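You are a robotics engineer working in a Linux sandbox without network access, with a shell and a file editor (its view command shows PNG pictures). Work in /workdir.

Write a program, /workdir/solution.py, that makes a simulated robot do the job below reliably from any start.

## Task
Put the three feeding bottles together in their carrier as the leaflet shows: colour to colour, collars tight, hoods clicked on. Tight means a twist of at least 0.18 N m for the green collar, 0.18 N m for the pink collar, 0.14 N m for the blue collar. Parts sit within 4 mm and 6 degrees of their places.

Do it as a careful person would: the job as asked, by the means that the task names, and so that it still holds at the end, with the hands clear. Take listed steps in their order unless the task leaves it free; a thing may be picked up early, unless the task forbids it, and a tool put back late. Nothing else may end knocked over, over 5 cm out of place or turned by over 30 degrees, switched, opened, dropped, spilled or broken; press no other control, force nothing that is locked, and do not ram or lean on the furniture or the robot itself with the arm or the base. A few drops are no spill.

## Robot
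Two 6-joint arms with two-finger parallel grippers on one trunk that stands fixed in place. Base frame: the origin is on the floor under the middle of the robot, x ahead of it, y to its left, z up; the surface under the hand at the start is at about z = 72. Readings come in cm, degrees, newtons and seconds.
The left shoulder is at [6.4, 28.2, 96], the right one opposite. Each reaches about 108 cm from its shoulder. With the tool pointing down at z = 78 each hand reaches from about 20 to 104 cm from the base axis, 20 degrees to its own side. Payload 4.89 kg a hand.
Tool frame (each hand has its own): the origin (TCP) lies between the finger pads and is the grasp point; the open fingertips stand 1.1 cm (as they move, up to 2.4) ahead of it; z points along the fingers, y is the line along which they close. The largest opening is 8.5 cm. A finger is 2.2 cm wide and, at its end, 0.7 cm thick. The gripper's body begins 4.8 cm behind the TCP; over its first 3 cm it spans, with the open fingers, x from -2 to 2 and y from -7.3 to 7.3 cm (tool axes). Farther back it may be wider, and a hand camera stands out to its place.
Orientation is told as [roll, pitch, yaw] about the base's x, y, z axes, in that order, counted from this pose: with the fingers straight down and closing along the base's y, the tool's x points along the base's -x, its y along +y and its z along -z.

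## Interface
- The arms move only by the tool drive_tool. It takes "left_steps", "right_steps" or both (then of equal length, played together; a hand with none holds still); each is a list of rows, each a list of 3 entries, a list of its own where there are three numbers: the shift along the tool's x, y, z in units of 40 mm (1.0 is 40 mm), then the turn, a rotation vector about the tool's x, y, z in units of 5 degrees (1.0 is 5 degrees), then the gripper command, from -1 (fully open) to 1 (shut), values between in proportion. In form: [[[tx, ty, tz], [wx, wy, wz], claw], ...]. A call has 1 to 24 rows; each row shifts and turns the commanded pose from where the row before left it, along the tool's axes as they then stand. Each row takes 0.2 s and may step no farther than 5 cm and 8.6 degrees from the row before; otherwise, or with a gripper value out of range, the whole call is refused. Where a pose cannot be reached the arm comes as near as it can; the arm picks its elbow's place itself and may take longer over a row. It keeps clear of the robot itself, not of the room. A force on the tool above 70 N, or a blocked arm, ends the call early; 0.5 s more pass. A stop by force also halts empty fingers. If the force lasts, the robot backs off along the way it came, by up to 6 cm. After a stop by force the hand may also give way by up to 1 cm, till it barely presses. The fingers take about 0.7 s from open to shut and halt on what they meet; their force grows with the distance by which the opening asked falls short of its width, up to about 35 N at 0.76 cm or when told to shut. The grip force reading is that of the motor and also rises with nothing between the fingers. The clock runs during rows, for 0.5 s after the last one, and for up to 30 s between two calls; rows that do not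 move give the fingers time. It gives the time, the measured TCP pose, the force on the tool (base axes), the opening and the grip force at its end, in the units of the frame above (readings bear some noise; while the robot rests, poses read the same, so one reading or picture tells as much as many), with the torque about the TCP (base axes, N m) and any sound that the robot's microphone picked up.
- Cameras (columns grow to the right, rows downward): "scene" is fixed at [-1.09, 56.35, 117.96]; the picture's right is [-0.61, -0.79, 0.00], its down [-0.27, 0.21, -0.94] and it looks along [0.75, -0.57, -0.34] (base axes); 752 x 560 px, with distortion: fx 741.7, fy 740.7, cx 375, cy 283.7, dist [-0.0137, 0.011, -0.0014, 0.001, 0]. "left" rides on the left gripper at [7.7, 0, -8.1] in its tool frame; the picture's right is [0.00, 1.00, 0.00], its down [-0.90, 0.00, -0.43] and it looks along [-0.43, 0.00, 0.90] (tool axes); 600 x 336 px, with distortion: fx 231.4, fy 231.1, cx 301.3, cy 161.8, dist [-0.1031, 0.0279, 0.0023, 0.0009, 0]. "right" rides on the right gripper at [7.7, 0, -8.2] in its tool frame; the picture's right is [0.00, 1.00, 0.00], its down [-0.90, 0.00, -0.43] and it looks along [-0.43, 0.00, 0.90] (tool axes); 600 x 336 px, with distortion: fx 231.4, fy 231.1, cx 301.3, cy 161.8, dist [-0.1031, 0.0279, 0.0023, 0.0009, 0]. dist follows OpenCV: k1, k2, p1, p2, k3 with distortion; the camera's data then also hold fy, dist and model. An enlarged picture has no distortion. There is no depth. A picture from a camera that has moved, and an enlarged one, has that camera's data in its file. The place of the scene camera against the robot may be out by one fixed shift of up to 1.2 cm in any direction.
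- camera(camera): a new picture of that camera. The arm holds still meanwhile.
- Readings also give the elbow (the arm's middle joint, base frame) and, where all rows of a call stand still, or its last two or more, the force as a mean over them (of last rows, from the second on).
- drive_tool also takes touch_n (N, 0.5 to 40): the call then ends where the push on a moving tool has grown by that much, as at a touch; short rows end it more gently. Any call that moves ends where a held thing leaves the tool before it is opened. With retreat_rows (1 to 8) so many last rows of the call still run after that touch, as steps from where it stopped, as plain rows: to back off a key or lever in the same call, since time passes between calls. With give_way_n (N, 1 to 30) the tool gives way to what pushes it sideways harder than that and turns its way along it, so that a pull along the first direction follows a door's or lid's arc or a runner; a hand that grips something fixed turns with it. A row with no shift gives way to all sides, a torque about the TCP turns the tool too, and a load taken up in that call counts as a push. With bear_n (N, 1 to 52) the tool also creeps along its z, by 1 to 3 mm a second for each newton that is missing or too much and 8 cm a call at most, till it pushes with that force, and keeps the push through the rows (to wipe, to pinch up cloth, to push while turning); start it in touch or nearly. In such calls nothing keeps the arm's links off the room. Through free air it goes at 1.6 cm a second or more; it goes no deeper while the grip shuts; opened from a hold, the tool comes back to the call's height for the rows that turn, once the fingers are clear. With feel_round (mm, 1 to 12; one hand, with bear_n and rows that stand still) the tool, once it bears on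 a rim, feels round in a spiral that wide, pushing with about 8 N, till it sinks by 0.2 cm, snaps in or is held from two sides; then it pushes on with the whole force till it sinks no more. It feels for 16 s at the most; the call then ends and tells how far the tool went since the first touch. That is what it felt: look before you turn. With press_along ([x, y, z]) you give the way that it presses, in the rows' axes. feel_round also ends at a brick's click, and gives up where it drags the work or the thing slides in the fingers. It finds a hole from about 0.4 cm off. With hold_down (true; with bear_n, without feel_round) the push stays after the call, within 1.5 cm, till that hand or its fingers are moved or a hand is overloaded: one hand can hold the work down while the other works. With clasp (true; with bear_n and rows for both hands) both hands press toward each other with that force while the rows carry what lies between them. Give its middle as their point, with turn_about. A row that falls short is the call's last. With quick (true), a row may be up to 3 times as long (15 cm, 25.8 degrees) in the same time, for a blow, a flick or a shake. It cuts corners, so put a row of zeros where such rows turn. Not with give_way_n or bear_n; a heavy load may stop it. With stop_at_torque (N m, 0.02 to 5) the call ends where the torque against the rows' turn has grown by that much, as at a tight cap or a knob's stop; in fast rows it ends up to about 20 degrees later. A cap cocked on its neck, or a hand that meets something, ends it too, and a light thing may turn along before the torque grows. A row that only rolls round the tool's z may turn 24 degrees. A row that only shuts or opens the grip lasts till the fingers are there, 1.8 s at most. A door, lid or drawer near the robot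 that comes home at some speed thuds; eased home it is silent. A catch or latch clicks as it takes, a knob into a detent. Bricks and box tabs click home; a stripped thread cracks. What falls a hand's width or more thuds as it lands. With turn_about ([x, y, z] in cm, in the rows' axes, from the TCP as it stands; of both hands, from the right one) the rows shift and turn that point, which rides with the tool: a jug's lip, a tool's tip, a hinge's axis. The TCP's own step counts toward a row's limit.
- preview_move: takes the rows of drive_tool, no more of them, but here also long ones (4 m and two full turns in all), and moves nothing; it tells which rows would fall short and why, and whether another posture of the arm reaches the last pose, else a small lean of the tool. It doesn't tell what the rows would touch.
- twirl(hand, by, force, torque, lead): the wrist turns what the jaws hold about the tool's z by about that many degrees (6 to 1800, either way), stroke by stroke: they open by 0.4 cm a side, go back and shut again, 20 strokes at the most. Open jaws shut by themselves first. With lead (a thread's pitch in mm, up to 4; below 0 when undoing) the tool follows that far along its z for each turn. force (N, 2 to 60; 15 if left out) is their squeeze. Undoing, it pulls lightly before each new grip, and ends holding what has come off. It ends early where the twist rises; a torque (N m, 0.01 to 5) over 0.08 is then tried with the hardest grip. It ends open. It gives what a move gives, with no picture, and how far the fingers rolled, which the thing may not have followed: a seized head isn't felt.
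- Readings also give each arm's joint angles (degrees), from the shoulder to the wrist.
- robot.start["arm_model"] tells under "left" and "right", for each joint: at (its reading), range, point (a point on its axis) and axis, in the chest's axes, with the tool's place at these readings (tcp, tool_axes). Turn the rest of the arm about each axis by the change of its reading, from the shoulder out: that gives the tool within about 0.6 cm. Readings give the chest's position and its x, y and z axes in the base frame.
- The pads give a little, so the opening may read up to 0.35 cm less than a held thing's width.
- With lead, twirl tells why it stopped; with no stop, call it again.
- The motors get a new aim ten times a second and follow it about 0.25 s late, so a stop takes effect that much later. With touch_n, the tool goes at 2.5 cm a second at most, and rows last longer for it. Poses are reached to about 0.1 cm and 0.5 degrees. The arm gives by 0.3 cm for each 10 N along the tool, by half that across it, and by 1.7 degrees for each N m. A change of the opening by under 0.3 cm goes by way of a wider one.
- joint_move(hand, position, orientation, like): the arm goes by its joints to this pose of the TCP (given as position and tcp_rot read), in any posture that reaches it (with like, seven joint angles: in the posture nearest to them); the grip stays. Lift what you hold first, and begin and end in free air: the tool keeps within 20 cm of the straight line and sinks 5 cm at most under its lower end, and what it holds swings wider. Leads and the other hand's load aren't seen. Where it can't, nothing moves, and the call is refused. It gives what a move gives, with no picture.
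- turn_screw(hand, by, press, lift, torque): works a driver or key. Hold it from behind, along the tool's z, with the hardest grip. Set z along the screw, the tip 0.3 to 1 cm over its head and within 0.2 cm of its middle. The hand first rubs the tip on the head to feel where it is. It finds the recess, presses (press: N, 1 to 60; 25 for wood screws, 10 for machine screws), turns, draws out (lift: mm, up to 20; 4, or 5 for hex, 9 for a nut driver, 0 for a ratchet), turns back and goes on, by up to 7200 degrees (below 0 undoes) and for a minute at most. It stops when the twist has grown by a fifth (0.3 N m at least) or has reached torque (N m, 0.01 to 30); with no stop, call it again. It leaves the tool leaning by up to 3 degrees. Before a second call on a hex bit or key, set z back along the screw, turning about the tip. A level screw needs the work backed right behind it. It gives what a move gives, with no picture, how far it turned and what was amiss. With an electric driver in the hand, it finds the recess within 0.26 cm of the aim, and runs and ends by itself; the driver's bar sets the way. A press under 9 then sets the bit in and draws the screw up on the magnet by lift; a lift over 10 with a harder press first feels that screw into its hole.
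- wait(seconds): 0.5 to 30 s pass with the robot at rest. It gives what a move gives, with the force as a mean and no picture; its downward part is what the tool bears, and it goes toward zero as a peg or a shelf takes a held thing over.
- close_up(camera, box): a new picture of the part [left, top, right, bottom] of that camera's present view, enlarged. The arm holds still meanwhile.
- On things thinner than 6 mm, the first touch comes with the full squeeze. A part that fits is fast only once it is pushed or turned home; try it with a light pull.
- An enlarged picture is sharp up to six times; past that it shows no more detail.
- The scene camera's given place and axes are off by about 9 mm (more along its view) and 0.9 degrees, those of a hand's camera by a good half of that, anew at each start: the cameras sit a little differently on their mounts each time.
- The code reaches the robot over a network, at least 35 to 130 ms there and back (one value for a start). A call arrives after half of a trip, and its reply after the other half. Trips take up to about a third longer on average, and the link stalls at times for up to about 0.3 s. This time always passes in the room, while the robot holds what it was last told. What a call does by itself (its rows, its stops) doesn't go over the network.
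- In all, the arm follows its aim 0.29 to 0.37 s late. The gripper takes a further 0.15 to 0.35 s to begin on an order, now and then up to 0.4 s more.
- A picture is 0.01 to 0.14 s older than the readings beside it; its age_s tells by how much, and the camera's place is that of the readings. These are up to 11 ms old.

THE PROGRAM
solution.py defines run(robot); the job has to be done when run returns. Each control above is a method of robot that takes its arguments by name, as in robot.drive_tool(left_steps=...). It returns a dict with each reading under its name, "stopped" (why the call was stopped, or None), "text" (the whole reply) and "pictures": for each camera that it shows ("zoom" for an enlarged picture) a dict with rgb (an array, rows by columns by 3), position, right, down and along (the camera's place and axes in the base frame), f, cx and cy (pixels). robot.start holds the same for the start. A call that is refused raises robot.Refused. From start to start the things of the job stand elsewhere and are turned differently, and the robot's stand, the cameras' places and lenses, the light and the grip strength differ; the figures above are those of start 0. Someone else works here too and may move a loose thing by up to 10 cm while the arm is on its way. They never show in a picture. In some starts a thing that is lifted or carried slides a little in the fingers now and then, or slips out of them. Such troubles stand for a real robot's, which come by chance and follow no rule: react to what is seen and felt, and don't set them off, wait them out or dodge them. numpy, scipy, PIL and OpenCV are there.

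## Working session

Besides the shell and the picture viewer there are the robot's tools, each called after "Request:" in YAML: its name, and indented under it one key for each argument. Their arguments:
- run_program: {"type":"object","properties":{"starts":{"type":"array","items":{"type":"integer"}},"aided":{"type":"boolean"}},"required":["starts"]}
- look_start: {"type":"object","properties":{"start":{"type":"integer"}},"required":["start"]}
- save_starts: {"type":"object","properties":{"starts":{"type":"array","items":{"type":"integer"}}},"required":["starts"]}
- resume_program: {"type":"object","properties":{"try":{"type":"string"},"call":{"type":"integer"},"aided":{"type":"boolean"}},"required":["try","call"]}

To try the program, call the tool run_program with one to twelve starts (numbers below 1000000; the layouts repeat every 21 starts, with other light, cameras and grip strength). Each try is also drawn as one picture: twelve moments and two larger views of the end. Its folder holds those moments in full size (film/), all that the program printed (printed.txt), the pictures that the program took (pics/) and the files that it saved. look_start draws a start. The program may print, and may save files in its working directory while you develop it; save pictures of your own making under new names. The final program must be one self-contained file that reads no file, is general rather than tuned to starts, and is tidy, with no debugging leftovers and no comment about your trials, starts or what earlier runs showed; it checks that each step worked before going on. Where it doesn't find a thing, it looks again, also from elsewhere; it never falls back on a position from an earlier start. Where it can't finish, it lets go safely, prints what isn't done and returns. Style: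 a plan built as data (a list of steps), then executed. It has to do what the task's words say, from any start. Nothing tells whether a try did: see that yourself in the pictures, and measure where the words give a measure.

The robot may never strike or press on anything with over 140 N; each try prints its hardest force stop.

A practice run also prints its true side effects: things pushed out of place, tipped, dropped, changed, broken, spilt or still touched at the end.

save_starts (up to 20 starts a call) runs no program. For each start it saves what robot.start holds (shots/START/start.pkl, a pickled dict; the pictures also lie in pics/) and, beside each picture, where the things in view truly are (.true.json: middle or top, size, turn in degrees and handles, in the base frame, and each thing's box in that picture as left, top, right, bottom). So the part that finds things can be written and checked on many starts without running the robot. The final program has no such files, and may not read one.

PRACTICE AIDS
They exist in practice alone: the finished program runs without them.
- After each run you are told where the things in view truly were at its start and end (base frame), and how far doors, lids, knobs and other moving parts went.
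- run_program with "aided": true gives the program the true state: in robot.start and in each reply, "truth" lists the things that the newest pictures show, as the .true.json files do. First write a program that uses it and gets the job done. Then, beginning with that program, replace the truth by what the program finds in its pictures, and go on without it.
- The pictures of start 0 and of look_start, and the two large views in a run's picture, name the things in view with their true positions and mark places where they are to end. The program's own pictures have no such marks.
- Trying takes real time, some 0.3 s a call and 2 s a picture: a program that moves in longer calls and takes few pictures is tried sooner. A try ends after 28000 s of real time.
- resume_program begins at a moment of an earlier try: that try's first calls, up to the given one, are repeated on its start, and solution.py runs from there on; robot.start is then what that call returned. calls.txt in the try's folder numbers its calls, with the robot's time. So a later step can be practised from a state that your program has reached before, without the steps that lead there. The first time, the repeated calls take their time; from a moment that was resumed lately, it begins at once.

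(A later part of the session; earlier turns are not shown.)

```bash
cd /workdir; cat src/f*.py src/g*.py
```

```text
# ---------------------------------------------------------------- finding the fixtures

def level_grid(low, high, z, cell):
    x, y = np.meshgrid(np.arange(low[0], high[0], cell), np.arange(low[1], high[1], cell), indexing="ij")
    return np.stack([x, y, np.full_like(x, z)], -1)


def peaks(score, count, width):
    """The indices of the highest local maxima."""
    found = np.argwhere(score == ndimage.maximum_filter(score, width))
    return [tuple(index) for index in found[np.argsort(-score[tuple(found.T)])[:count]]]


def spot_carrier(view, table):
    """Where the carrier may stand, by the rows of three colour marks in the picture."""
    grid = level_grid((20, -60), (105, 60), table + Carrier.RISE, 0.3)
    colours, seen = view.sample(grid), view.shows(grid)
    marks = {}
    for colour in COLOURS:
        tint = colours @ np.array(TINTS[colour], np.float32)
        contrast = cv2.GaussianBlur(tint, None, 1.5) - cv2.morphologyEx(tint, cv2.MORPH_OPEN, np.ones((11, 11)))
        contrast = np.where(seen, cv2.GaussianBlur(contrast, None, 1.5), 0)
        marks[colour] = [grid[index] for index in peaks(contrast, 15, 9) if contrast[index] > 0.15]
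    for order in permutations(COLOURS):
        for first, middle, last in product(*(marks[colour] for colour in order)):
            if abs(apart(first, last) - 2 * Carrier.PITCH) < 1.3 and apart(middle, (first + last) / 2) < 0.7:
                axes = turn(UP, bearing(first - last) - 90)
                yield Carrier(Pose((first + middle + last) / 3 + Carrier.MARKS * axes[:, 0], axes), order)


def fit_carrier(carrier, views, reaches, others=(), mounts=(), table=None):
    """The carrier moved to lie on its edges in the views, and how well it does. The mounts given are
    calibrated along with it; its height then follows the pictures too, starting from the table's."""
    score = 0.0
    for reach in reaches:
        cups = list(carrier.cups.values())
        features = carrier.dots + (cups if reach < 0.6 else [])
        edges = [Edges(feature, view, reach, [thing for thing in (*cups, *others) if thing is not feature])
                 for view in views for feature in features if view.shows(feature.foot[None])[0]]
        edges, slopes = [e for e in edges if e.count > 8], []
        if not edges:
            return carrier, 0.0
        for e in edges:
            camera = -np.c_[e.normals @ e.view.axes, np.cross(e.points - e.view.eye, e.normals) @ e.view.axes]
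            slopes.append(np.column_stack([e.normals, np.cross(e.points - carrier.pose.at, e.normals) @ UP]
                                          + [camera * (mount is e.view.mount) for mount in mounts]))
        tolerances = np.r_[50, 50, 0.3 if mounts else 1e-3, 5, [0.5, 0.5, 0.5, 0.01, 0.01, 0.01] * len(mounts)]
        wrong = np.concatenate([[0, 0, carrier.pose.at[2] - table - Carrier.RISE if mounts else 0, 0]]
                               + [np.r_[mount.shift, mount.turn] for mount in mounts])
        change, score = best_change(edges, slopes, tolerances, np.diag(tolerances ** -2.0), -wrong / tolerances ** 2,
                                    search=False, widths=(6, 4, 2, 1) if reach > 0.4 else (2, 1.5, 1))
        axes = turn(UP, np.degrees(change[3])) @ carrier.pose.axes
        carrier = replace(carrier, pose=Pose(carrier.pose.at + change[:3], axes))
        for mount, step in zip(mounts, change[4:].reshape(-1, 6)):
            mount.shift, mount.turn = mount.shift + step[:3], mount.turn + step[3:]
        for view in views:
            view.update()
    return carrier, score


def find_carrier(views, table):
    """The carrier as the clearest of the views shows it, or None. In doubt, its marks face the robot."""
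    found = [fit_carrier(guess, [view], (1.0, 0.6)) for view in views for guess in spot_carrier(view, table)
             if view.shows(np.array([cup.middle for cup in guess.cups.values()])).all()]
    carrier, score = max(found, key=lambda each: each[1] + 0.05 * each[0].pose.axes[0, 0], default=(None, 0))
    return carrier if score > 0.45 else None


def fit_slab(slab, views, reaches):
    """The slab slid and turned on the table to lie on its edges in the views, and how well it does."""
    for reach in reaches:
        edges = [e for e in (Edges(slab, view, reach) for view in views) if e.count > 4]
        if not edges:
            return slab, 0.0
        slopes = [np.c_[e.normals[:, :2], np.cross(e.points - slab.pose.at, e.normals) @ UP] for e in edges]
        change, score = best_change(edges, slopes, np.array([0.5, 0.5, 0.015]) * reach, np.zeros((3, 3)))
        pose = slab.pose.turned(turn(UP, np.degrees(change[2])), slab.pose.at).shifted([*change[:2], 0])
        slab = replace(slab, pose=pose)
    return slab, score


def find_pegs(views, board):
    """The three pegs, at whichever end of the board they show."""
    ends = [[Part("peg", "grey", board.pose.place([-9 * end, y * end, 0])) for y in (17, 24.5, 32)] for end in (1, -1)]
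    return max(ends, key=lambda pegs: sum(fit(peg, views, (0.5,), lean=0).score for peg in pegs))


def find_board(views, carrier):
    """The draining board that the carrier stands on. Its grey tells the cameras' colour cast."""
    guess = Slab("board", "slate", Pose(carrier.pose.place([-6.0, 0, -0.6]), carrier.pose.axes), np.array([30.0, 74.0, 1.0]))
    board = fit_slab(guess, views, (8, 3, 1.5, 0.8))[0]
    patch = board.pose.place(level_grid((-14, -36), (14, 36), 0, 1.5).reshape(1, -1, 3))
    for mount in {view.mount for view in views}:
        samples = [view.sample(patch)[view.shows(patch)] for view in views if view.mount is mount]
        mount.grey = np.median(np.concatenate(samples), axis=0)
    return board


def find_leaflet(views, carrier):
    """The leaflet, which leans back behind the carrier, with its stand."""
    leaning, extent = carrier.pose.axes @ turn([0, 1, 0], -63.2), np.array([29.7, 42.0, 0.2])
    guesses = [Slab("leaflet", "paper", Pose(carrier.pose.place([x, y, 13.25 - Carrier.RISE]), leaning), extent)
               for x, y in product((19, 27), (-24, -12, 0, 12, 24))]
    face = max((fit_slab(guess, views, (10, 5, 2.5, 1.2)) for guess in guesses), key=lambda each: each[1])[0]
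    return replace(face, extent=face.extent + [0, 0, 17])


# ---------------------------------------------------------------- finding the parts

# The tilts, in degrees from upright, at which each kind of part can rest on a level surface.
RESTS = {"bottle": (0, 90), "hood": (0, 94, 180), "collar": (0, 90, 180), "teat": (0, 108, 180), "tube": (0, 79, 180)}


class ColourVolume:
    """How much each place over the table looks like each colour, on average over the views."""
    CELL = 0.5

    def __init__(self, views, low, high, colours, known):
        self.low = np.array(low, float)
        steps = [np.arange(a, b, self.CELL).astype(np.float32) for a, b in zip(low, high)]
        self.points = np.stack(np.meshgrid(*steps, indexing="ij"), -1)
        sums = {colour: np.zeros((2, *self.points.shape[:3]), np.float32) for colour in colours}
        in_the_way = [piece for thing in known if isinstance(thing, Part) for piece in skin(thing)]
        for view in views:
            rows, columns, seen = map(np.array, zip(*map(view.past(in_the_way).locate, self.points)))
            for colour, (total, count) in sums.items():
                mask, telling = view.coloured(colour)
                if colour == "white":
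                    light = [view.area(thing.surface()) for thing in known if thing.kind in ("leaflet", "plate", "cup")]
                    mask, telling = mask * view.slim(), telling & ~np.any(light, axis=0)
                counts = seen & telling[rows, columns]
                total += mask[rows, columns] * counts
                count += counts
        self.shares = {colour: total / np.maximum(count + 0.3, min(len(views), 3))
                       for colour, (total, count) in sums.items()}
        for thing in known:
            self.remove(thing)

    def remove(self, thing):
        """Takes out what a known thing accounts for."""
        first, last = (np.maximum((thing.middle + sign * (thing.size + 1) - self.low) / self.CELL, 0).astype(int)
                       for sign in (-1, 1))
        box = tuple(slice(a, b + 1) for a, b in zip(first, last))
        for layer, points in enumerate(self.points[box]):
            taken = thing.distance(points) < (0.2 if thing.kind in GROUND else 0.6)
            for share in self.shares.values():
                share[box][layer][taken] = 0

    def guesses(self, kind, colour, world, count, perched=False):
        """The poses in which a part would best be filled with its colour: a few at each of that many
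        places. They rest on the ground or, if perched, are at any height and tilt."""
        share = self.shares[colour]
        if perched:
            middles, tilts, step = self.points[ndimage.maximum_filter(share > 0.5, 3)], range(0, 181, 30), 30
        else:
            middles, tilts, step = self.points[ndimage.maximum_filter(share.max(axis=2) > 0.5, 7), 0], RESTS[kind], 15
        found, ground = [], world.ground(middles)
        for tilt in tilts if len(middles) else ():
            for direction in range(0, 360, step if 0 < tilt < 180 else 360):
                axis = turn(heading(direction), tilt) @ UP
                part = Part(kind, colour, -axis * SOLIDS[kind].height / 2, axis)
                points = part.surface(0.8)
                if not perched:
                    middles[:, 2] = ground - points[:, 2].min()
                points = points[np.linspace(0, len(points) - 1, 40).astype(int)] * [0.85, 0.85, 1]
                index = np.rint((middles[:, None] + points - self.low) / self.CELL).astype(int)
                fill = share.ravel()[np.ravel_multi_index(index.T, share.shape, mode="clip")].mean(axis=0)
                for _ in range(count):
                    best = np.argmax(fill)
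                    found.append(replace(part, foot=part.foot + middles[best], score=fill[best] + 0.1 * (tilt == 0)))
                    fill[np.linalg.norm(middles - middles[best], axis=1) < 2.5] = 0
        places = []
        for part in sorted(found, key=lambda part: -part.score):
            place = next((place for place in places if apart(place[0].middle, part.middle) < part.size + 0.5), None)
            if place is None:
                places.append([part])
            elif len(place) < 4 and all(part.axis @ other.axis < 0.75 for other in place):
                place.append(part)
        return [part for place in places[:count] for part in place if part.score > max(0.3, 0.6 * place[0].score)]


def filled(part, views, things):
    """How much of what the views show of the part has its colour."""
    points, others = part.surface(0.8), neighbours(part, things)
    points = part.at((points - part.foot) @ part.axis[:, None]) * 0.2 + points * 0.8
    shares = []
    for view in views:
        rows, columns, seen = view.locate(points)
        for other in others:
            seen[seen] = ~other.hides(points[seen], view.eye)
        shares.append(view.coloured(part.colour)[0][rows[seen], columns[seen]])
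    shares = np.concatenate(shares)
    return shares.mean() if len(shares) else 0.0


def evident(part, views, things):
    """Whether the views show the part there, by its colour or by its edges."""
    return filled(part, views, things) > 0.3 or fit(part, views, (0.2,), things, lean=0).score > 0.35


def fit_loose(guess, views, world, things, reaches=(1.2, 0.7, 0.4), lean=14):
    """A loose part fitted to the views, and scored by its edges and its colour. A guess that rests on
    the ground stays on it."""
    def resting(part):
        point = world.lowest(part)
        return [(UP, point, world.ground(point), 0.1)]

    things, prior = neighbours(guess, things), None if world.perched(guess) else resting
    part = fit(guess, views, reaches, things, lean, prior)
    points, upright = part.surface(), UP * np.sign(part.axis[2])
    if prior and abs(part.axis[2]) > 0.97 and np.ptp(world.ground(points[points[:, 2] < points[:, 2].min() + 1.5])) == 0:
        standing = replace(part, foot=part.middle - upright * part.solid.height / 2, axis=upright)
        part = fit(standing, views, reaches[-2:], things, 0, prior)
    return replace(part, score=part.score * filled(part, views, things))


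def detect(wanted, views, world, seats, area, least):
    """Finds the wanted (kind, colour) pairs that are in the area, whose corners are given from the board's middle.
    Large kinds come first; of each, first those that plainly rest on the ground, then, down to the least score,
    those that may be perched on something, such as on one of the seats."""
    corners, top = world.board.pose.at[:2] + area, max(part.middle[2] + 7 for part in seats)
    volume = ColourVolume(views, [*corners.min(axis=0), world.table + 0.25], [*corners.max(axis=0), top],
                          {colour for _, colour in wanted}, world.things())
    found, missing = [], Counter(wanted)

    def merit(part):
        """An upright part looks much like an inverted one that is sunk in the ground."""
        inverted = (part.tilt > 135) * (0.03 + 0.4 * max(-world.rise(part), 0) if 180 in RESTS[part.kind] else 0.3)
        return part.score * (1 - inverted - 0.15 * world.perched(part))

    for kinds, perched in product((("bottle",), ("hood", "collar"), ("teat", "tube")), (False, True)):
        guesses = []
        for (kind, colour), count in missing.items():
            if kind in kinds and count:
                guesses += volume.guesses(kind, colour, world, 1 + 2 * count)
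                if perched:
                    guesses += volume.guesses(kind, colour, world, 1 + count, perched)
                    guesses += [replace(seat, colour=colour) for seat in seats if seat.kind == kind]
        fits = [fit_loose(guess, views, world, world.things() + found) for guess in guesses]
        for part in sorted(fits, key=merit, reverse=True):
            surface, known = part.surface(), world.loose + found
            lenient = perched and all(apart(point, part.middle) > 2 for point in world.ruled_out)
            if (missing[part.kind, part.colour] and merit(part) > (least if lenient else 0.42)
                    and min(thing.distance(surface).min() for thing in world.things() + found) < 0.6
                    and all(apart(other.middle, part.middle) > 2.8 for other in known)
                    and all(thing.distance(surface).min() > -0.45 for thing in known + list(world.mounted.values()))):
                missing[part.kind, part.colour] -= 1
                found.append(part)
                volume.remove(part)
    return found
```

```bash
cd /workdir; cat src/h*.py src/j*.py
```

```text
# ---------------------------------------------------------------- planning how to hold things

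AMPLE, HOVER, LIFT = 1.5, 6.0, 4.0


@dataclass(frozen=True)
class Grip:
    """A way to hold a part: its width there, the band of its height that the pads take, and how much
    narrower an opening is asked. The part's axis lies no farther than bite within the pads' edges.
    Held so, it may have to be let go as much as drop over its seat."""
    width: float
    low: float
    high: float
    squeeze: float = 1.3
    bite: float = 1.1
    cost: float = 0.0
    drop: float = 0.0

    @property
    def wide(self):
        return self.width + 1.4

    @property
    def tight(self):
        return max(self.width - self.squeeze, 0.0)

    def pose(self, part, side, lean):
        """The tool pose that closes along side and leans by that many degrees from the part's axis."""
        side = unit(side - part.axis * (part.axis @ side))
        pointing = turn(side, lean) @ -part.axis
        axes = np.array([np.cross(side, pointing), side, pointing]).T
        far_edge, sign = (self.low, 1) if abs(lean) <= 90 else (self.high, -1)
        back = sign * part.axis @ axes
        inward = np.array([np.copysign(1, back[0]), 0, -1])
        inset = inward * np.minimum(self.bite, (self.high - self.low) / 4 / (np.abs(back) + 1e-6))
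        far_corner = np.array([-1.1 * inward[0], 0, fingertip(self.width)])
        return Pose(part.at(far_edge + sign * inset @ back) - axes @ (far_corner + inset), axes)

    def shallower(self):
        return replace(self, bite=self.bite / 2, cost=self.cost + 2)

    def agrees(self, gap):
        return -min(0.55, self.squeeze - 0.17) < gap - self.width < 0.3


# The vent tubes are brittle, so they are squeezed gently. The grips near a foot serve only to move a part elsewhere.
GRIPS = {"bottle": [Grip(5.2, 5.5, 8.5), Grip(5.2, 4.0, 8.5, cost=0.1),
                    Grip(5.2, 2.2, 5.2, cost=0.4), Grip(5.2, 0.5, 3.5, cost=0.8)],
         "tube": [Grip(1.7, 7.95, 8.7, squeeze=0.42), Grip(3.6, 6.9, 8.4, squeeze=0.55, cost=0.3, drop=0.8),
                  Grip(0.68, 4.2, 6.4, squeeze=0.42, bite=0.6, cost=0.6),
                  Grip(0.68, 2.8, 5.0, squeeze=0.42, bite=0.6, cost=0.9)],
         "teat": [Grip(2.5, 0.45, 1.3), Grip(1.15, 2.6, 4.0, cost=0.6)],
         "collar": [Grip(5.04, 0.25, 1.2)],
         "hood": [Grip(5.06, 0.5, 2.4)]}
GRIPS = {kind: grips + [grip.shallower() for grip in grips] for kind, grips in GRIPS.items()}


@dataclass
class Grasp:
    """A grip on a part where it is now."""
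    arm: Arm
    part: Part
    grip: Grip
    side: np.ndarray
    lean: float

    @property
    def pose(self):
        return self.grip.pose(self.part, self.side, self.lean)

    @property
    def depth(self):
        """How far the tool has to back for the fingertips to clear the part."""
        return depth(self.pose.relative(self.part))

    def cost(self, world):
        pose, lifted = self.pose, self.pose.shifted(LIFT * UP)
        return crowding(world, self.arm, [(pose, self.grip.width), (lifted, self.grip.width, pose.relative(self.part))] + [
            (pose.backed(back), self.grip.wide) for back in np.linspace(0, self.depth + HOVER, 5)], self.part)

    def likeness(self, other):
        """From 0, for another arm or grip, up to 2, for the same pose as well."""
        same = self.arm is other.arm and self.grip is other.grip
        return same * (1 + max(np.sum(self.pose.axes * other.pose.axes) - 2, 0) * (apart(self.pose.at, other.pose.at) < 3))


def depth(load):
    return fingertip(2 * load.solid.radius) - load.surface()[:, 2].min() + 1.0


@cache
def parked_beside(hand):
    """The other arm where it is parked, as balls."""
    other = HANDS[1 - HANDS.index(hand)]
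    return body(other, PARKED[other], OPEN)


def crowding(world, arm, stands, work):
    """A cost for how near the arm comes to things and to its joints' ends in these (pose, gap[, load])
    stands; infinite where it would touch. It may touch the part that it works on, and come close to
    what is above or below that."""
    spare = min(posture(arm.name, stand[0]).spare for stand in stands)
    if spare < 4:
        return np.inf
    spheres = np.concatenate([hull(arm.name, *stand) for stand in stands])
    across_middle = spheres[spheres[:, 1] * SIDE[arm.name] < 0]
    if len(across_middle) and distance_between(across_middle, parked_beside(arm.name)) < ROOMY:
        return np.inf
    cost = max(1 - spare / 25, 0) ** 2
    for thing, distance in world.distances(spheres).items():
        if thing is not work:
            margin = 0.35 if thing.kind in GROUND or apart(thing.middle[:2], work.middle[:2]) < 1 else AMPLE
            cost += 2 * max(1 - distance / margin, 0) ** 3 if distance > 0.08 else np.inf
    return cost


def cheapest(options, further_cost):
    """The least total cost among the (cost, option) pairs, and its option or None."""
    least, best = np.inf, None
    for cost, option in sorted(options, key=lambda each: each[0]):
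        if cost >= least:
            break
        cost += further_cost(option)
        if cost < least:
            least, best = cost, option
    return least, best


@cache
def nominal_load(kind, grip, lean):
    """The part in the tool frame, or None if the gripper would press on it with more than the pads."""
    part = Part(kind, "grey", np.zeros(3))
    load = grip.pose(part, heading(0), lean).relative(part)
    pieces = gripper(round(grip.width, 1))
    pads, rest = ((load.distance(spheres[:, :3]) - spheres[:, 3]).min()
                  for spheres in map(np.concatenate, (pieces[:4], pieces[4:])))
    return load if pads > -0.15 and rest > 0.15 else None


def seating(tool, load, seat):
    """The pose next to tool that puts the load on the seat."""
    axes = turn_onto(tool.axes @ load.axis, seat.axis) @ tool.axes
    return Pose(seat.foot - axes @ load.foot, axes)


def plan_seating(world, arm, grip, load, seat):
    """The cost and the tool pose of the best way to put the load on the seat."""
    def cost(pose):
        pose = pose.shifted(grip.drop * UP)
        return crowding(world, arm, [(pose.shifted(rise * UP), grip.width) for rise in (0, 4, 9, 14)]
                        + [(pose.backed(back), grip.wide) for back in (0, 3, 6, 10)], seat)

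    first = seating(Pose(seat.foot, TOOL_DOWN), load, seat)
    poses = [first.turned(turn(UP, degrees), seat.middle) for degrees in range(0, 360, 15) if first.axes[2, 2] < 0.02]
    return cheapest([(abs(posture(arm.name, pose).roll) / 900, pose) for pose in poses], cost)


def plan_grasp(world, arms, parts, seats, failed=()):
    """The best grasp on one of the parts with which it can be put on one of the seats, or None. It
    prefers the first seats, and keeps away from the grasps that have failed."""
    kind = seats[0].kind

    @cache
    def seating_cost(arm, grip, lean):
        load = nominal_load(kind, grip, lean)
        return cheapest(list(enumerate(seats)), lambda seat: plan_seating(world, arm, grip, load, seat)[0])[0]

    def cost(grasp):
        taking = grasp.cost(world) + 0.2 * sum(map(grasp.likeness, failed))
        return taking + seating_cost(grasp.arm, grasp.grip, grasp.lean) if taking < np.inf else taking

    options = []
    for part in parts:
        level = unit(np.cross(part.axis, UP) if part.tilt > 5 else heading(90))
        sides = [turn(part.axis, spin) @ level for spin in np.arange(0, 360, 15 if part.tilt < 45 else 7.5)]
        for side, lean in product(sides, range(-170, 181, 10)):
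            steepness = angle_between(turn(side, lean) @ part.axis, UP)
            for grip, arm in product(GRIPS[kind], arms):
                if steepness < 65 and nominal_load(kind, grip, lean):
                    awkward = abs(lean) / 40 + (steepness / 45) ** 2 + apart(part.middle, PARKED[arm.name].at) / 100
                    options.append((grip.cost + awkward, Grasp(arm, part, grip, side, lean)))
    return cheapest(options, cost)[1]


# The ways to put a part down, the best first: its tilt, and how far over the board it is let go.
# A collar does not lie, but tips upright from its edge.
PUT_DOWN = {"bottle": [(0, 0), (90, 0), (-90, 0)], "tube": [(79, 0), (-79, 0), (0, 0)], "teat": [(0, 0), (108, 0), (-108, 0)],
            "collar": [(0, 0), (58, 0), (-58, 0), (60, 2), (-60, 2)], "hood": [(0, 0), (94, 0), (-94, 0)]}


def free_spots(world, part):
    """Poses in which to put the part down at the roomiest places on the board, the best first and upside down last."""
    places = world.board.pose.place(level_grid((-9, -30), (10, 31), 0, 2).reshape(-1, 3))
    room = np.min([thing.distance(places + 2 * UP) for thing in world.things() if thing.kind not in GROUND], axis=0)
    best = places[np.argmax(room)]
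    second = places[np.argmax(room * (np.linalg.norm(places - best, axis=1) > 12))]
    for (tilt, rise), place in product(PUT_DOWN[part.kind] + [(180, 0)], (best, second)):
        spot = Part(part.kind, part.colour, np.zeros(3), turn(heading(90), tilt) @ UP)
        yield spot.moved(shift=place - [*spot.middle[:2], spot.surface(0.2)[:, 2].min() - rise])


def plan_lookout(rig, arm, above, base):
    """A pose on the way to above, which is from the front, from which the arm's camera sees base past the load."""
    def hidden(pose):
        pieces = [placed(pose, piece) for piece in gripper(round(arm.gap, 1))[:4] + skin(arm.load)]
        view = View(arm.lens, arm.mount, pose, pieces)
        free = rig.room(arm, [pose, pose.shifted(10 * UP)]) > 1.0
        return 1 - view.shows(base.outline(view.eye)[0]).mean() if free else np.inf

    shifts = [distance * heading(degrees) for distance, degrees in product((0, 4, 8), (135, 180, 225))]
    return cheapest([(np.linalg.norm(shift) / 40, above.shifted(shift)) for shift in shifts], hidden)[1] or above


def plan_watch(rig, arm, poses, target):
    """A pose from which the other arm's camera sees the target from the side, along the line on which
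    this arm's fingers close, while this arm goes through the poses."""
    watcher, side = rig.other(arm), poses[0].axes[:, 1]
    worker = np.concatenate([body(arm.name, pose, arm.grip.wide) for pose in poses])
    points = target + np.arange(-3, 4)[:, None] * UP
    beside = [part for part in rig.world.things() if isinstance(part, Part) and apart(part.middle[:2], target[:2]) > 3]

    def cost(pose):
        if (posture(watcher.name, pose).spare < 8 or rig.world.room(watcher.hull(pose)) < ROOMY
                or distance_between(body(watcher.name, pose, OPEN), worker) < ROOMY or not rig.route(watcher, pose)):
            return np.inf
        return np.any([part.hides(points, pose.place(CAMERA.at)) for part in beside], axis=0).mean()

    options = []
    for yaw, rise, distance in product(range(0, 360, 15), (15, 25, 40), (26, 33)):
        eye = target + distance * (np.sin(np.radians(rise)) * UP - np.cos(np.radians(rise)) * heading(yaw))
        askew = 1 - abs(heading(yaw) @ side)
        far = distance / 60 + apart(eye, watcher.aim.at) / 150
        options.append((2 * askew + rise / 100 + far, camera_pose(eye, target, yaw)))
    return cheapest(options, cost)[1]


HOLD, TWIST = Grip(5.2, 4.6, 8.5), Grip(5.04, 0.0, 1.2)


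def plan_tightening(rig, bottle, collar, failed=()):
    """A grasp that holds the bottle from the side, the grasp on the collar that begins the longest
    stroke beside it, and that stroke's angle; or None."""
    world, yaws = rig.world, np.arange(0, 360, 10)

    @cache
    def twisting(arm):
        """The arm's hull at each yaw at which it is free of the things."""
        poses = [TWIST.pose(collar, heading(yaw), 0) for yaw in yaws]
        stands = [[(pose, TWIST.width), (pose, TWIST.wide), (pose.backed(4), TWIST.wide)] for pose in poses]
        return [hull(arm.name, *stand[1]) if crowding(world, arm, stand, collar) < 2 else None for stand in stands]

    def stroke(hold):
        """The first yaw, and the angle, of the longest clockwise stroke."""
        holder = body(hold.arm.name, hold.pose, HOLD.width)
        free = [each is not None and distance_between(each, holder) > 0.5 for each in twisting(rig.other(hold.arm))]
        lengths = [np.argmin([free[i - k] for k in range(8)] + [False]) - 1 for i in range(len(yaws))]
        rolls = [abs(posture(rig.other(hold.arm).name, TWIST.pose(collar, heading(yaw), 0)).roll) for yaw in yaws]
        first = np.argmax(np.array(lengths) - np.array(rolls) / 400)
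        return yaws[first], 10 * lengths[first]

    def cost(hold):
        stands = [(hold.pose.backed(back), HOLD.wide - 0.3) for back in np.linspace(0, hold.depth + 2, 4)]
        crowded = crowding(world, hold.arm, stands, bottle)
        angle = stroke(hold)[1] if crowded < np.inf else 0
        return crowded + (70 - angle) / 20 + 0.2 * sum(map(hold.likeness, failed)) if angle >= 20 else np.inf

    options = [(abs(abs(lean) - 65) / 50, Grasp(arm, bottle, HOLD, heading(yaw), lean))
               for arm, yaw, lean in product(rig.arms, range(0, 360, 15), (-50, -58, -66, -74, -82, 66, 74, 82, 90))]
    hold = cheapest(options, cost)[1]
    if hold is None:
        return None
    yaw, angle = stroke(hold)
    return hold, Grasp(rig.other(hold.arm), collar, TWIST, heading(yaw), 0), angle


# ---------------------------------------------------------------- the plan

@dataclass(frozen=True)
class Step:
    """The stages follow the leaflet's order; within a stage the order is free. part is a kind of part and
    the colour of its place."""
    stage: int
    action: callable
    part: tuple = ()

    def __str__(self):
        return self.action.__name__.replace("_", " ") + (" the {} at the {} mark".format(*self.part) if self.part else "")


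STAGES = [(Job.put, "bottle"),
          (Job.put, "tube"),
          (Job.put, "teat"),
          (Job.put, "collar"),
          (Job.tighten, "collar"),
          (Job.put, "hood")]
PLAN = [Step(0, Job.clear_space),
        *(Step(stage, action, (kind, place)) for stage, (action, kind) in enumerate(STAGES, 1) for place in COLOURS)]
TRIES = 12


def execute(job, plan, troubles):
    """Works through the plan until it is done or a step keeps failing."""
    failures = Counter()
    while not all(map(job.has, plan)) and max(failures.values(), default=0) < TRIES:
        step = "get ready"
        try:
            job.get_ready()
            step = min((step for step in plan if not job.has(step)),
                       key=lambda step: (step.stage, not (step.part and job.holder(*step.part)), failures[step] // 2))
            step.action(job, *step.part)
        except troubles as trouble:
            print(f"Trying to {step}: {trouble}.")
            failures[step] += getattr(trouble, "weight", 1)
            job.note(trouble)


def run(robot):
    job, troubles = Job(robot), (Trouble, robot.Refused)
    execute(job, PLAN, troubles)
    for _ in range(3):
        try:
            job.clear_off()
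            break
        except troubles as trouble:
            print(f"Trying to get the hands clear: {trouble}.")
            job.note(trouble)
    left = [str(step) for step in PLAN if not job.has(step)]
    print("Not done: " + "; ".join(left) if left else "All three bottles are put together.")
    if "crack" in job.rig.heard:
        print("Something was heard to crack.")
```

```bash
cd /workdir; sed -n 1,260p src/i*.py
```

```text
# ---------------------------------------------------------------- the job

@dataclass(frozen=True)
class Seat:
    """Where a kind of part goes: what it is centred on, how high its foot ends over the cup's floor, how far
    over that it first meets anything, the push in newtons that takes it home, and the sound that it then makes."""
    on: str
    height: float
    entry: float
    push: float
    sound: str = ""


SEATS = {"bottle": Seat("cup", 0.0, 3.2, 8), "tube": Seat("bottle", 3.7, 1.0, 5), "teat": Seat("tube", 11.45, 0.9, 6),
         "collar": Seat("bottle", 10.7, 1.1, 8), "hood": Seat("collar", 11.3, 0.9, 25, "snap")}
OWN_COLOURS = {"tube": "white", "teat": "amber"}
TIGHT = {"green": 0.18, "pink": 0.18, "blue": 0.14}
TWIST_MARGIN = 0.22
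# A collar goes down by PITCH a turn, and takes between these many degrees to be tight.
PITCH, LEAST_TURN, MOST_TURN = 0.3, 500, 1200

# Places for the cameras as (eye, target, yaw). They are given from the middle cup and for the left hand.
OVER_TABLE = [((-22, 40, 38), (-8, 36, 0), 0), ((3, 42, 36), (0, 36, 0), 0),
              ((3, 14, 38), (-2, 14, 0), 0), ((-22, 12, 38), (-8, 14, 0), 0)]
NEAR_CARRIER = [((-3, 12, 25), (-3, 0, 0), -90), ((-22, 0, 24), (-2, 0, 0), 0),
                ((-4, 0, 26), (-3, 0, 0), 0), ((-6, -9, 25), (-2, 0, 0), 70)]
OVER_BACK = [((2, 54, 35), (32, 46, 0), 0), ((14, 46, 35), (38, 42, 0), 0), ((6, 30, 37), (34, 38, 0), 0)]
ELSEWHERE = [(0, 0, 0), (8, -9, -4), (-5, 9, -2), (4, 16, 2)]
# Where parts are looked for, from the board's middle: round the board, and at the back of the table on the left.
AROUND, BACK = np.array([(-26, -66), (34, 66)]), np.array([(14, 0), (48, 66)])


def colour_of(kind, place):
    return OWN_COLOURS.get(kind, place)


def misfit(part, seat):
    """How far a part is seen off its seat; over 1 is more than an error of sight."""
    return max(apart(part.middle, seat.middle) / 0.45, part.tilt / 7) if part.name == seat.name else np.inf


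class Job:
    """The steps of the job. Each checks its own result and raises Trouble if that is not as it should be."""

    def __init__(self, robot):
        self.world = World()
        self.rig = Rig(robot, self.world)
        self.fast, self.turned = set(), Counter()
        self.surveyed = self.just_surveyed = self.cleared = False
        self.blocked, self.tried, self.insertions = None, [], 0

    # ------------------------------------------------------------ looking

    def tour(self, arm, places, offset=(0, 0, 0)):
        """Takes the camera to each of the places in turn."""
        mirror = np.array([1, SIDE[arm.name], 1])
        for eye, target, yaw in places:
            origin = self.world.carrier.pose.at
            self.rig.view_from(arm, origin + np.add(eye, offset) * mirror, origin + target * mirror, yaw * mirror[1])
            yield

    def seek_carrier(self):
        """Looks for the carrier from high over the table, with one camera and from one place after another."""
        world, rig = self.world, self.rig
        world.carrier, world.fixed = None, [block("unknown", (25, -80, world.table), (115, 80, 99))]
        for (x, y), arm in product(((52, 4), (66, -6), (40, 20), (75, 25)), rig.arms):
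            eye = np.array([x, y * SIDE[arm.name], 115.0])
            rig.view_from(arm, eye, eye + [12, 0, -42], 0)
            world.carrier = find_carrier([rig.look(arm)], world.table)
            if world.carrier:
                return
        raise Trouble("the carrier is not to be seen")

    def calibrate(self):
        """Measures the carrier and the cameras' mounts together. Gives the whole pictures taken on the way."""
        world, rig = self.world, self.rig
        behind = world.carrier.pose.at[0] + 18
        world.fixed = [block("unknown", (20, -70, world.table), (100, 70, 83)),
                       block("unknown", (behind, -70, world.table), (behind + 20, 70, 98.5))]
        views, zooms = [], []
        for arm in rig.arms:
            for i, _ in enumerate(self.tour(arm, OVER_TABLE + NEAR_CARRIER)):
                views.append(rig.look(arm))
                zooms += [rig.look(arm, (dot.foot + 2 * cup.middle) / 3, 5)
                          for dot, cup in zip(world.carrier.dots, world.carrier.cups.values()) if i > 1]
        mounts = [arm.mount for arm in rig.arms]
        carrier, score = fit_carrier(world.carrier, zooms, (2, 1.2, 0.7, 0.4, 0.25, 0.2), mounts=mounts, table=world.table)
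        if score < 0.35:
            for arm in rig.arms:
                arm.mount = Mount()
            raise Trouble("the cameras could not be calibrated on the carrier")
        for view in views:
            view.update()
        world.carrier, world.table = carrier, carrier.pose.at[2] - Carrier.RISE
        return views

    def set_up(self):
        """Finds the carrier, calibrates the cameras on it and finds everything else."""
        world = self.world
        self.seek_carrier()
        views = self.calibrate()
        world.board = find_board(views, world.carrier)
        world.fixed = [world.board, *find_pegs(views, world.board), find_leaflet(views, world.carrier)]
        self.find_parts([view for view in views if view.eye[2] > world.table + 32])
        self.surveyed = not self.missing()

    def seat(self, kind, place):
        return Part(kind, colour_of(kind, place), self.world.carrier.cups[place].foot + SEATS[kind].height * UP)

    def missing(self):
        """The kinds and colours of the parts that are neither in their places, nor held, nor known to lie about."""
        wanted = Counter((kind, colour_of(kind, place)) for kind, place in product(SEATS, COLOURS))
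        known = [*self.world.loose, *self.world.mounted.values(), *(arm.load for arm in self.rig.arms if arm.load)]
        return list((wanted - Counter((part.kind, part.colour) for part in known)).elements())

    def find_missing(self, views, area, least=0.28):
        """Notes the missing parts that the views show in the area. One that needs no click may be in its place."""
        world = self.world
        seats = {(kind, place): self.seat(kind, place)
                 for place in COLOURS for kind in [*SEATS][len(world.stack(place)) - 1:][:1]}
        for part in detect(self.missing(), views, world, seats.values(), area, least) if self.missing() else ():
            taken = {key: seat for key, seat in seats.items() if misfit(part, seat) < 0.65 and not SEATS[part.kind].sound}
            world.mounted.update(taken)
            if not taken:
                world.loose.append(part)

    def find_parts(self, views):
        """Finds the loose parts. A part on top of a stack becomes one of them if it shows somewhere else."""
        world = self.world
        world.loose = []
        tops = {(part.kind, place): part for place in COLOURS for part in world.stack(place)[1:][-1:]}
        doubtful = {key: part for key, part in tops.items()
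                    if key not in self.fast and not evident(part, views, world.things())}
        world.mounted = {key: part for key, part in world.mounted.items() if key not in doubtful}
        self.find_missing(views, AROUND)
        for key, part in doubtful.items():
            world.loose = [other for other in world.loose if other.name != part.name or apart(other.middle, part.middle) > 1]
            if (part.kind, part.colour) in self.missing():
                world.mounted[key] = part

    def survey(self):
        """Finds the carrier and the loose parts anew. While any is missing, it looks at the back of the table,
        then takes a fainter match, and then looks from elsewhere."""
        world = self.world
        for offset, faint in zip(ELSEWHERE, (0.23, 0.23, 0.18, 0.18)):
            views = [self.rig.look(arm) for arm in self.rig.arms for _ in self.tour(arm, OVER_TABLE, offset)]
            old = world.carrier
            new, score = fit_carrier(old, views, (1.5, 0.8, 0.4), world.mounted.values())
            if score < 0.35:
                new = fit_carrier(find_carrier(views, world.table) or old, views, (1.5, 0.8, 0.4))[0]
            world.carrier = new
            world.mounted = {key: new.pose.carried(old.pose.relative(part)) for key, part in world.mounted.items()}
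            self.find_parts(views)
            for arm in self.rig.arms:
                if self.missing():
                    far_views = [self.rig.look(arm) for _ in self.tour(arm, OVER_BACK, offset)]
                    self.find_missing(far_views, BACK * [1, SIDE[arm.name]])
            self.find_missing(views, AROUND, faint)
            if not self.missing():
                break
        self.surveyed = self.just_surveyed = True

    def check_around(self, arm, point, radius):
        """Makes sure that no loose part near the point has been moved."""
        near = [part for part in self.world.loose if apart(part.middle[:2], point[:2]) < radius]
        if near and not self.just_surveyed:
            view, things = self.rig.look(arm), self.world.things()
            for part in near:
                if Edges(part, view, 0.5, neighbours(part, things)).share > 0.7 and filled(part, [view], things) < 0.12:
                    raise Changed(f"the {part.name} has been moved")

    def sight_loose(self, part, views):
        """Measures a loose part afresh."""
        world = self.world
        seen = fit_loose(part, views, world, world.things(), (1.0, 0.5, 0.25), lean=6)
        world.loose[world.loose.index(part)] = seen
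        if not evident(seen, views[-1:], world.things()):
            world.ruled_out.append(part.middle)
            raise Changed(f"the {part.name} is not where it was")
        return seen

    def sight_standing(self, part, views):
        """Measures afresh where a cup, or a part in its place, stands. One level view does not tell how far off it is."""
        sight = unit(part.middle - views[0].eye)
        kept = [UP, sight] if len(views) == 1 and abs(sight[2]) < 0.5 else [UP]
        seen = fit(part, views, (0.8, 0.4, 0.2), self.world.things(), 0,
                   lambda each: [(direction, each.foot, direction @ part.foot, 0.002) for direction in kept])
        if seen.score < 0.25 or apart(seen.foot, part.foot) > 0.6 and not self.just_surveyed:
            raise Changed(f"the {part.name} in the carrier is not where it was")
        return seen

    def sight_load(self, arm):
        """Measures, with both cameras, how the part sits between the fingers. Tells by how much that has changed."""
        side = arm.pose.axes[:, 1]
        guess = replace(arm.pose.carried(arm.load), pinch=side * np.sqrt(max(1 - arm.gap / arm.grip.width, 0)))
        views = [self.rig.look(each, guess.middle, guess.size + 1, at_load=True) for each in self.rig.arms]

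        def centred(part):
            return [(side, part.at(height), side @ arm.pose.at, 0.01) for height in (arm.grip.low, arm.grip.high)]

        def searched(degrees):
            turned = guess.moved(shift=-guess.middle).moved(turn(side, degrees), guess.middle)
            return fit(turned, views, (2.0, 1.0, 0.5, 0.3, 0.15), self.world.things(), 15, centred)

        fits = [fit(guess, views, (0.5, 0.3, 0.15), self.world.things(), 4, centred), searched(0)]
        if max(part.score for part in fits) < 0.42:
            fits += map(searched, range(30, 360, 30))
        seen = max(fits, key=lambda part: part.score)
        if seen.score < 0.25:
            raise Trouble(f"the {guess.name} cannot be made out between the fingers")
        arm.load = arm.pose.relative(replace(seen, pinch=arm.load.pinch))
        return max(apart(seen.at(height), guess.at(height)) for height in (0, seen.solid.height))

    def inspect(self, seat):
        """Measures, with both cameras, a part that should be on its seat."""
        views = [self.rig.look(arm, seat.middle, seat.size + 1) for arm in self.rig.arms]
        fits = [fit(seat, views, reaches, self.world.things(), lean)
                for reaches, lean in (((0.4, 0.2), 2), ((1.0, 0.5, 0.25), 5))]
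        return max(fits, key=lambda part: part.score)

    # ------------------------------------------------------------ handling

    def close_on(self, grasp, way_out):
        """Takes the open fingers the last of the way, feeling for anything in it, and shuts them."""
        arm = grasp.arm
        arm.way_out = way_out
        if self.rig.shift(arm, grasp.pose, step=0.5, touch_n=6):
            raise Changed(f"the fingers met something at the {grasp.part.name}")
        self.rig.settle(arm, grasp.pose)
        self.shut(grasp)

    def shut(self, grasp):
        self.rig.drive(grasp.arm, [grasp.grip.tight])
        if not grasp.grip.agrees(grasp.arm.gap):
            raise Changed(f"the fingers missed the {grasp.part.name}")

    def let_go(self, arm):
        """Opens the fingers and draws them back."""
        arm.load = None
        self.rig.drive(arm, [arm.grip.wide])
        self.rig.shift(arm, arm.aim.backed(arm.way_out), step=1.0, rest=2)
        arm.way_out = 0.0

    def take(self, grasp):
        """Picks up a part, which is measured twice on the way to it."""
        rig, arm, views = self.rig, grasp.arm, []
        self.tried.append(grasp)
        arm.grip = grasp.grip
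        rig.travel(arm, grasp.pose.backed(grasp.depth + HOVER), grasp.grip.wide)
        self.check_around(arm, grasp.part.middle, 20)
        for _ in range(2):
            views.append(rig.look(arm, grasp.part.middle, grasp.part.size + 1))
            before, grasp = grasp, replace(grasp, part=self.sight_loose(grasp.part, views))
            if apart(grasp.pose.at, before.pose.at) > 0.7 or grasp.cost(self.world) == np.inf:
                raise Trouble(f"the {grasp.part.name} needs another grasp")
            arm.aim = arm.pose
            if rig.shift(arm, grasp.pose.backed(grasp.depth), rest=2):
                raise Changed(f"the {arm.name} hand met something")
        self.just_surveyed = False
        self.close_on(grasp, grasp.depth)
```

```bash
cd /workdir; sed -n 260,520p src/i*.py
```

```text
        self.close_on(grasp, grasp.depth)
        self.world.loose.remove(grasp.part)
        arm.load, self.insertions = grasp.pose.relative(grasp.part), 0
        rig.shift(arm, arm.aim.shifted(LOW * UP), step=0.5)
        arm.way_out = 0.0

    def set_aside(self, arm):
        """Puts the load down on a free spot or, if the fingers would meet the board first, lets it go just over one."""
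        world, rig = self.world, self.rig
        goals = (plan_seating(world, arm, arm.grip, arm.load, spot.moved(shift=rise * UP))[1]
                 for rise, spot in product((0, 0.5, 1.2, 3), free_spots(world, arm.load)))
        goal = next(filter(None, goals), None)
        if goal is None:
            raise Changed(f"there is no place to put the {arm.load.name} down")
        rig.travel(arm, goal.shifted(LOW * UP), low=True)
        beyond = 0.0 if world.perched(goal.carried(arm.load)) else 0.8
        rig.shift(arm, goal.shifted(-beyond * UP), step=0.3, touch_n=3)
        world.loose.append(arm.pose.carried(arm.load))
        arm.way_out, self.surveyed = depth(arm.load) + 3, False
        self.let_go(arm)

    def empty_hands(self):
        for arm in self.rig.arms:
            if arm.load:
                self.set_aside(arm)

    def make_room(self, point):
        """Moves the loose part next to the point to a free spot."""
        near = [part for part in self.world.loose if apart(part.middle[:2], point[:2]) < 20]
        for part in sorted(near, key=lambda part: apart(part.middle[:2], point[:2])):
            if grasp := plan_grasp(self.world, self.rig.arms, [part], list(free_spots(self.world, part)), self.tried):
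                self.take(grasp)
                return self.set_aside(grasp.arm)

    def gets_hemmed_in(self, part):
        """Whether the part will be hard to get at once all that may go in before it stands in the carrier."""
        if min(apart(part.middle[:2], cup.foot[:2]) for cup in self.world.carrier.cups.values()) > 14:
            return False
        kinds, place = [*SEATS][:[*SEATS].index(part.kind) + 1], part.colour if part.colour in COLOURS else COLOURS[1]
        later = copy(self.world)
        later.loose = [part]
        later.mounted = {key: self.seat(*key) for key in product(kinds, COLOURS) if key != (part.kind, place)}
        grasp = plan_grasp(later, self.rig.arms, [part], [self.seat(part.kind, place)])
        return grasp is None or grasp.cost(later) > 1

    def lower(self, arm, goal, seat):
        """Lowers the load until it bears, and feels for the way in if that is too soon. Tells whether it is home."""
        rig, rule, earlier = self.rig, SEATS[seat.kind], len(self.rig.heard)

        def home():
            if rule.sound:
                return rule.sound in rig.heard[earlier:]
            return arm.pose.carried(arm.load).foot[2] < seat.foot[2] + arm.grip.drop + 0.3

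        entry = goal.shifted((rule.entry + arm.grip.drop + 0.6) * UP)
        if rig.shift(arm, entry, step=0.5, touch_n=5):
            return False
        rig.settle(arm, entry)
        rig.shift(arm, goal.shifted(-(0.4 + rule.push / 25) * UP), step=0.2, touch_n=rule.push)
        if not home():
            rig.feel_in(arm, 1.4 * rule.push)
        return home()

    def insert(self, arm, seat, place):
        """Puts the load on the seat, which is first measured afresh, as is the load."""
        world, rig = self.world, self.rig
        self.insertions += 1
        goal = plan_seating(world, arm, arm.grip, arm.load, seat)[1]
        if goal is None or self.insertions > 3:
            self.set_aside(arm)
            raise Trouble(f"the {seat.name} does not go in as it was held")
        base = world.mounted.get((SEATS[seat.kind].on, place), world.carrier.cups[place])
        top = max(part.at(part.solid.height)[2] for part in world.stack(place))
        over = (top + 1.0 - seat.foot[2]) * UP
        rig.travel(arm, plan_lookout(rig, arm, goal.shifted(over + UP), base), low=True)
        views = [rig.look(arm, base.middle, base.size + 1)]
        rig.shift(arm, goal.shifted(over + UP))
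        poses = [goal, goal.shifted(over + UP), goal.backed(depth(arm.load) + 3)]
        watch = plan_watch(rig, arm, poses, np.r_[seat.foot[:2], top + 1.5])
        if watch is None:
            raise Trouble(f"there is no place to watch the {seat.name} from")
        rig.travel(rig.other(arm), watch, OPEN, alone=False)
        views.append(rig.look(rig.other(arm), base.middle, base.size + 1))
        seat.foot[:2] = self.sight_standing(base, views).foot[:2]
        for _ in range(3):
            change = self.sight_load(arm)
            if angle_between(goal.axes @ arm.load.axis, UP) > 25:
                raise Trouble(f"the {seat.name} is turned in the fingers")
            goal = seating(goal, arm.load, seat)
            rig.shift(arm, goal.shifted(over))
            if change < 0.3:
                break
        rig.settle(arm, goal.shifted(over), 0.15)
        self.just_surveyed = False
        if not self.lower(arm, goal, seat):
            rig.shift(arm, goal.shifted(over), step=1.0)
            raise Trouble(f"the {seat.name} stopped short of its place")
        arm.way_out = depth(arm.load) + 3
        world.mounted[seat.kind, place] = seat
        self.let_go(arm)

    def stroke(self, turner, start, angle, torque):
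        """Turns the collar clockwise by the angle at most. Tells by how much, and whether the torque was reached."""
        def turned(degrees):
            return start.turned(turn(UP, -degrees), start.at).shifted(-degrees / 360 * PITCH * UP)

        poses = [turned(degrees) for degrees in np.linspace(0, angle, angle // 6 + 1)[1:]]
        if self.rig.drive(turner, poses, stop_at_torque=0.13):
            done = bearing(start.axes[:, 0] @ turn(UP, bearing(turner.pose.axes[:, 0])))
            for degrees in np.arange(done, angle + 2, 2):
                self.rig.drive(turner, [turned(degrees)] * 4)
                if turner.moment[2] >= torque:
                    return degrees, True
        return angle, False

    def screw_down(self, twist, angle, place):
        """Turns the collar, stroke by stroke, until it is tight. If it binds early, it is eased back once."""
        rig, turner, start, eased = self.rig, twist.arm, twist.pose, False
        for _ in range(MOST_TURN // angle):
            degrees, bound = self.stroke(turner, start, angle, TIGHT[place] + TWIST_MARGIN)
            if bound and (eased or self.turned[place] > LEAST_TURN):
                return True
            if bound:
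                eased = True
                rig.shift(turner, start)
            else:
                self.turned[place] += degrees
                rig.drive(turner, [TWIST.wide - 0.3, *glide(turner.name, turner.aim, start), start])
                rig.settle(turner, start, 0.15)
                self.shut(twist)
        return False

    # ------------------------------------------------------------ the steps

    def clear_space(self):
        """Moves away, while they can still be reached, the parts that the bottles would hem in."""
        self.empty_hands()
        for part in list(filter(self.gets_hemmed_in, self.world.loose)):
            self.make_room(part.middle)
        self.cleared, self.tried = True, []

    def put(self, kind, place):
        world, seat = self.world, self.seat(kind, place)
        if not self.holder(kind, place):
            self.empty_hands()
            in_place = [part for part in world.loose if part.distance(seat.surface()).min() < 0.3]
            parts = [part for part in in_place or world.loose if part.name == seat.name]
            if not in_place + parts:
                raise Lost(f"the {seat.name} is not to be found")
            grasp = plan_grasp(world, self.rig.arms, parts, [seat], self.tried)
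            if grasp is None:
                raise Blocked(f"there is no way to bring the {seat.name} to its place", (in_place + parts)[0].middle)
            self.take(grasp)
        arm = self.holder(kind, place)
        self.insert(arm, seat, place)
        if SEATS[kind].sound:
            self.fast.add((kind, place))
        else:
            seen = self.inspect(seat)
            if seen.score < 0.2 or misfit(seen, seat) > 1:
                del world.mounted[kind, place]
                raise Changed(f"the {seat.name} is not in its place")
        self.tried = []
        self.rig.park(self.rig.other(arm))

    def tighten(self, kind, place):
        world, rig = self.world, self.rig
        self.empty_hands()
        plan = plan_tightening(rig, world.mounted["bottle", place], world.mounted[kind, place], self.tried)
        if plan is None:
            raise Blocked(f"there is no way to hold the {place} bottle", world.mounted[kind, place].middle)
        hold, twist, angle = plan
        holder, turner = hold.arm, twist.arm
        holder.grip, turner.grip = HOLD, TWIST
        self.tried.append(hold)
        rig.travel(holder, hold.pose.backed(hold.depth + 2), HOLD.wide - 0.3)
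        self.check_around(holder, hold.pose.backed(10).at, 25)
        hold = replace(hold, part=self.sight_standing(hold.part, [rig.look(holder, hold.part.middle, 7)]))
        rig.settle(holder, hold.pose.backed(hold.depth), 0.1)
        self.close_on(hold, hold.depth + 2)
        rig.travel(turner, twist.pose.backed(7), TWIST.wide, alone=False)
        twist = replace(twist, part=self.sight_standing(twist.part, [rig.look(turner, twist.part.middle, 4)]))
        rig.settle(turner, twist.pose.backed(4), 0.1)
        self.just_surveyed = False
        self.close_on(twist, 10.0)
        tight = self.screw_down(twist, angle, place)
        torque = turner.moment[2]
        self.let_go(turner)
        self.let_go(holder)
        if not tight:
            del world.mounted[kind, place], self.turned[place]
            raise Changed(f"the {place} collar does not take the thread")
        seat = world.mounted[kind, place] = twist.part.moved(shift=-2 * PITCH * UP)
        if self.turned[place] <= LEAST_TURN and self.inspect(seat).middle[2] > seat.middle[2] + PITCH:
            world.mounted[kind, place] = twist.part
            raise Trouble(f"the {place} collar binds before it is down")
        print(f"The {place} collar is tight at {torque:.2f} N m.")
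        self.fast.add((kind, place))
        self.tried = []
        rig.park(holder)

    # ------------------------------------------------------------ between the steps

    def has(self, step):
        if step.action is Job.clear_space:
            return self.cleared
        return step.part in (self.fast if step.action is Job.tighten else self.world.mounted)

    def holder(self, kind, place):
        """The arm that holds the part for that place, or None."""
        return next((arm for arm in self.rig.arms if arm.load and arm.load.name == self.seat(kind, place).name), None)

    def note(self, trouble):
        """Notes what a trouble calls for before the next step."""
        for arm in self.rig.arms:
            arm.aim = arm.pose
        self.surveyed &= not isinstance(trouble, Changed)
        self.blocked = trouble.point if isinstance(trouble, Blocked) else None

    def get_clear(self):
        """Takes the hands off whatever a step that failed has left them at."""
        for arm in sorted(self.rig.arms, key=lambda arm: -arm.pose.at[2]):
            if arm.way_out and not arm.load:
                self.let_go(arm)
            if self.world.room(arm.hull(arm.pose)) < 0.3:
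                self.rig.shift(arm, arm.aim.shifted(2 * LIFT * UP), step=0.5, touch_n=15)

    def get_ready(self):
        """Gets the hands clear, finds what is not known, and makes room where there was none."""
        if self.world.board is None:
            self.set_up()
        self.get_clear()
        if self.blocked is not None:
            point, self.blocked = self.blocked, None
            self.make_room(point)
        if not self.surveyed:
            self.survey()

    def clear_off(self):
        self.get_clear()
        self.empty_hands()
        for arm in self.rig.arms:
            self.rig.park(arm)
```

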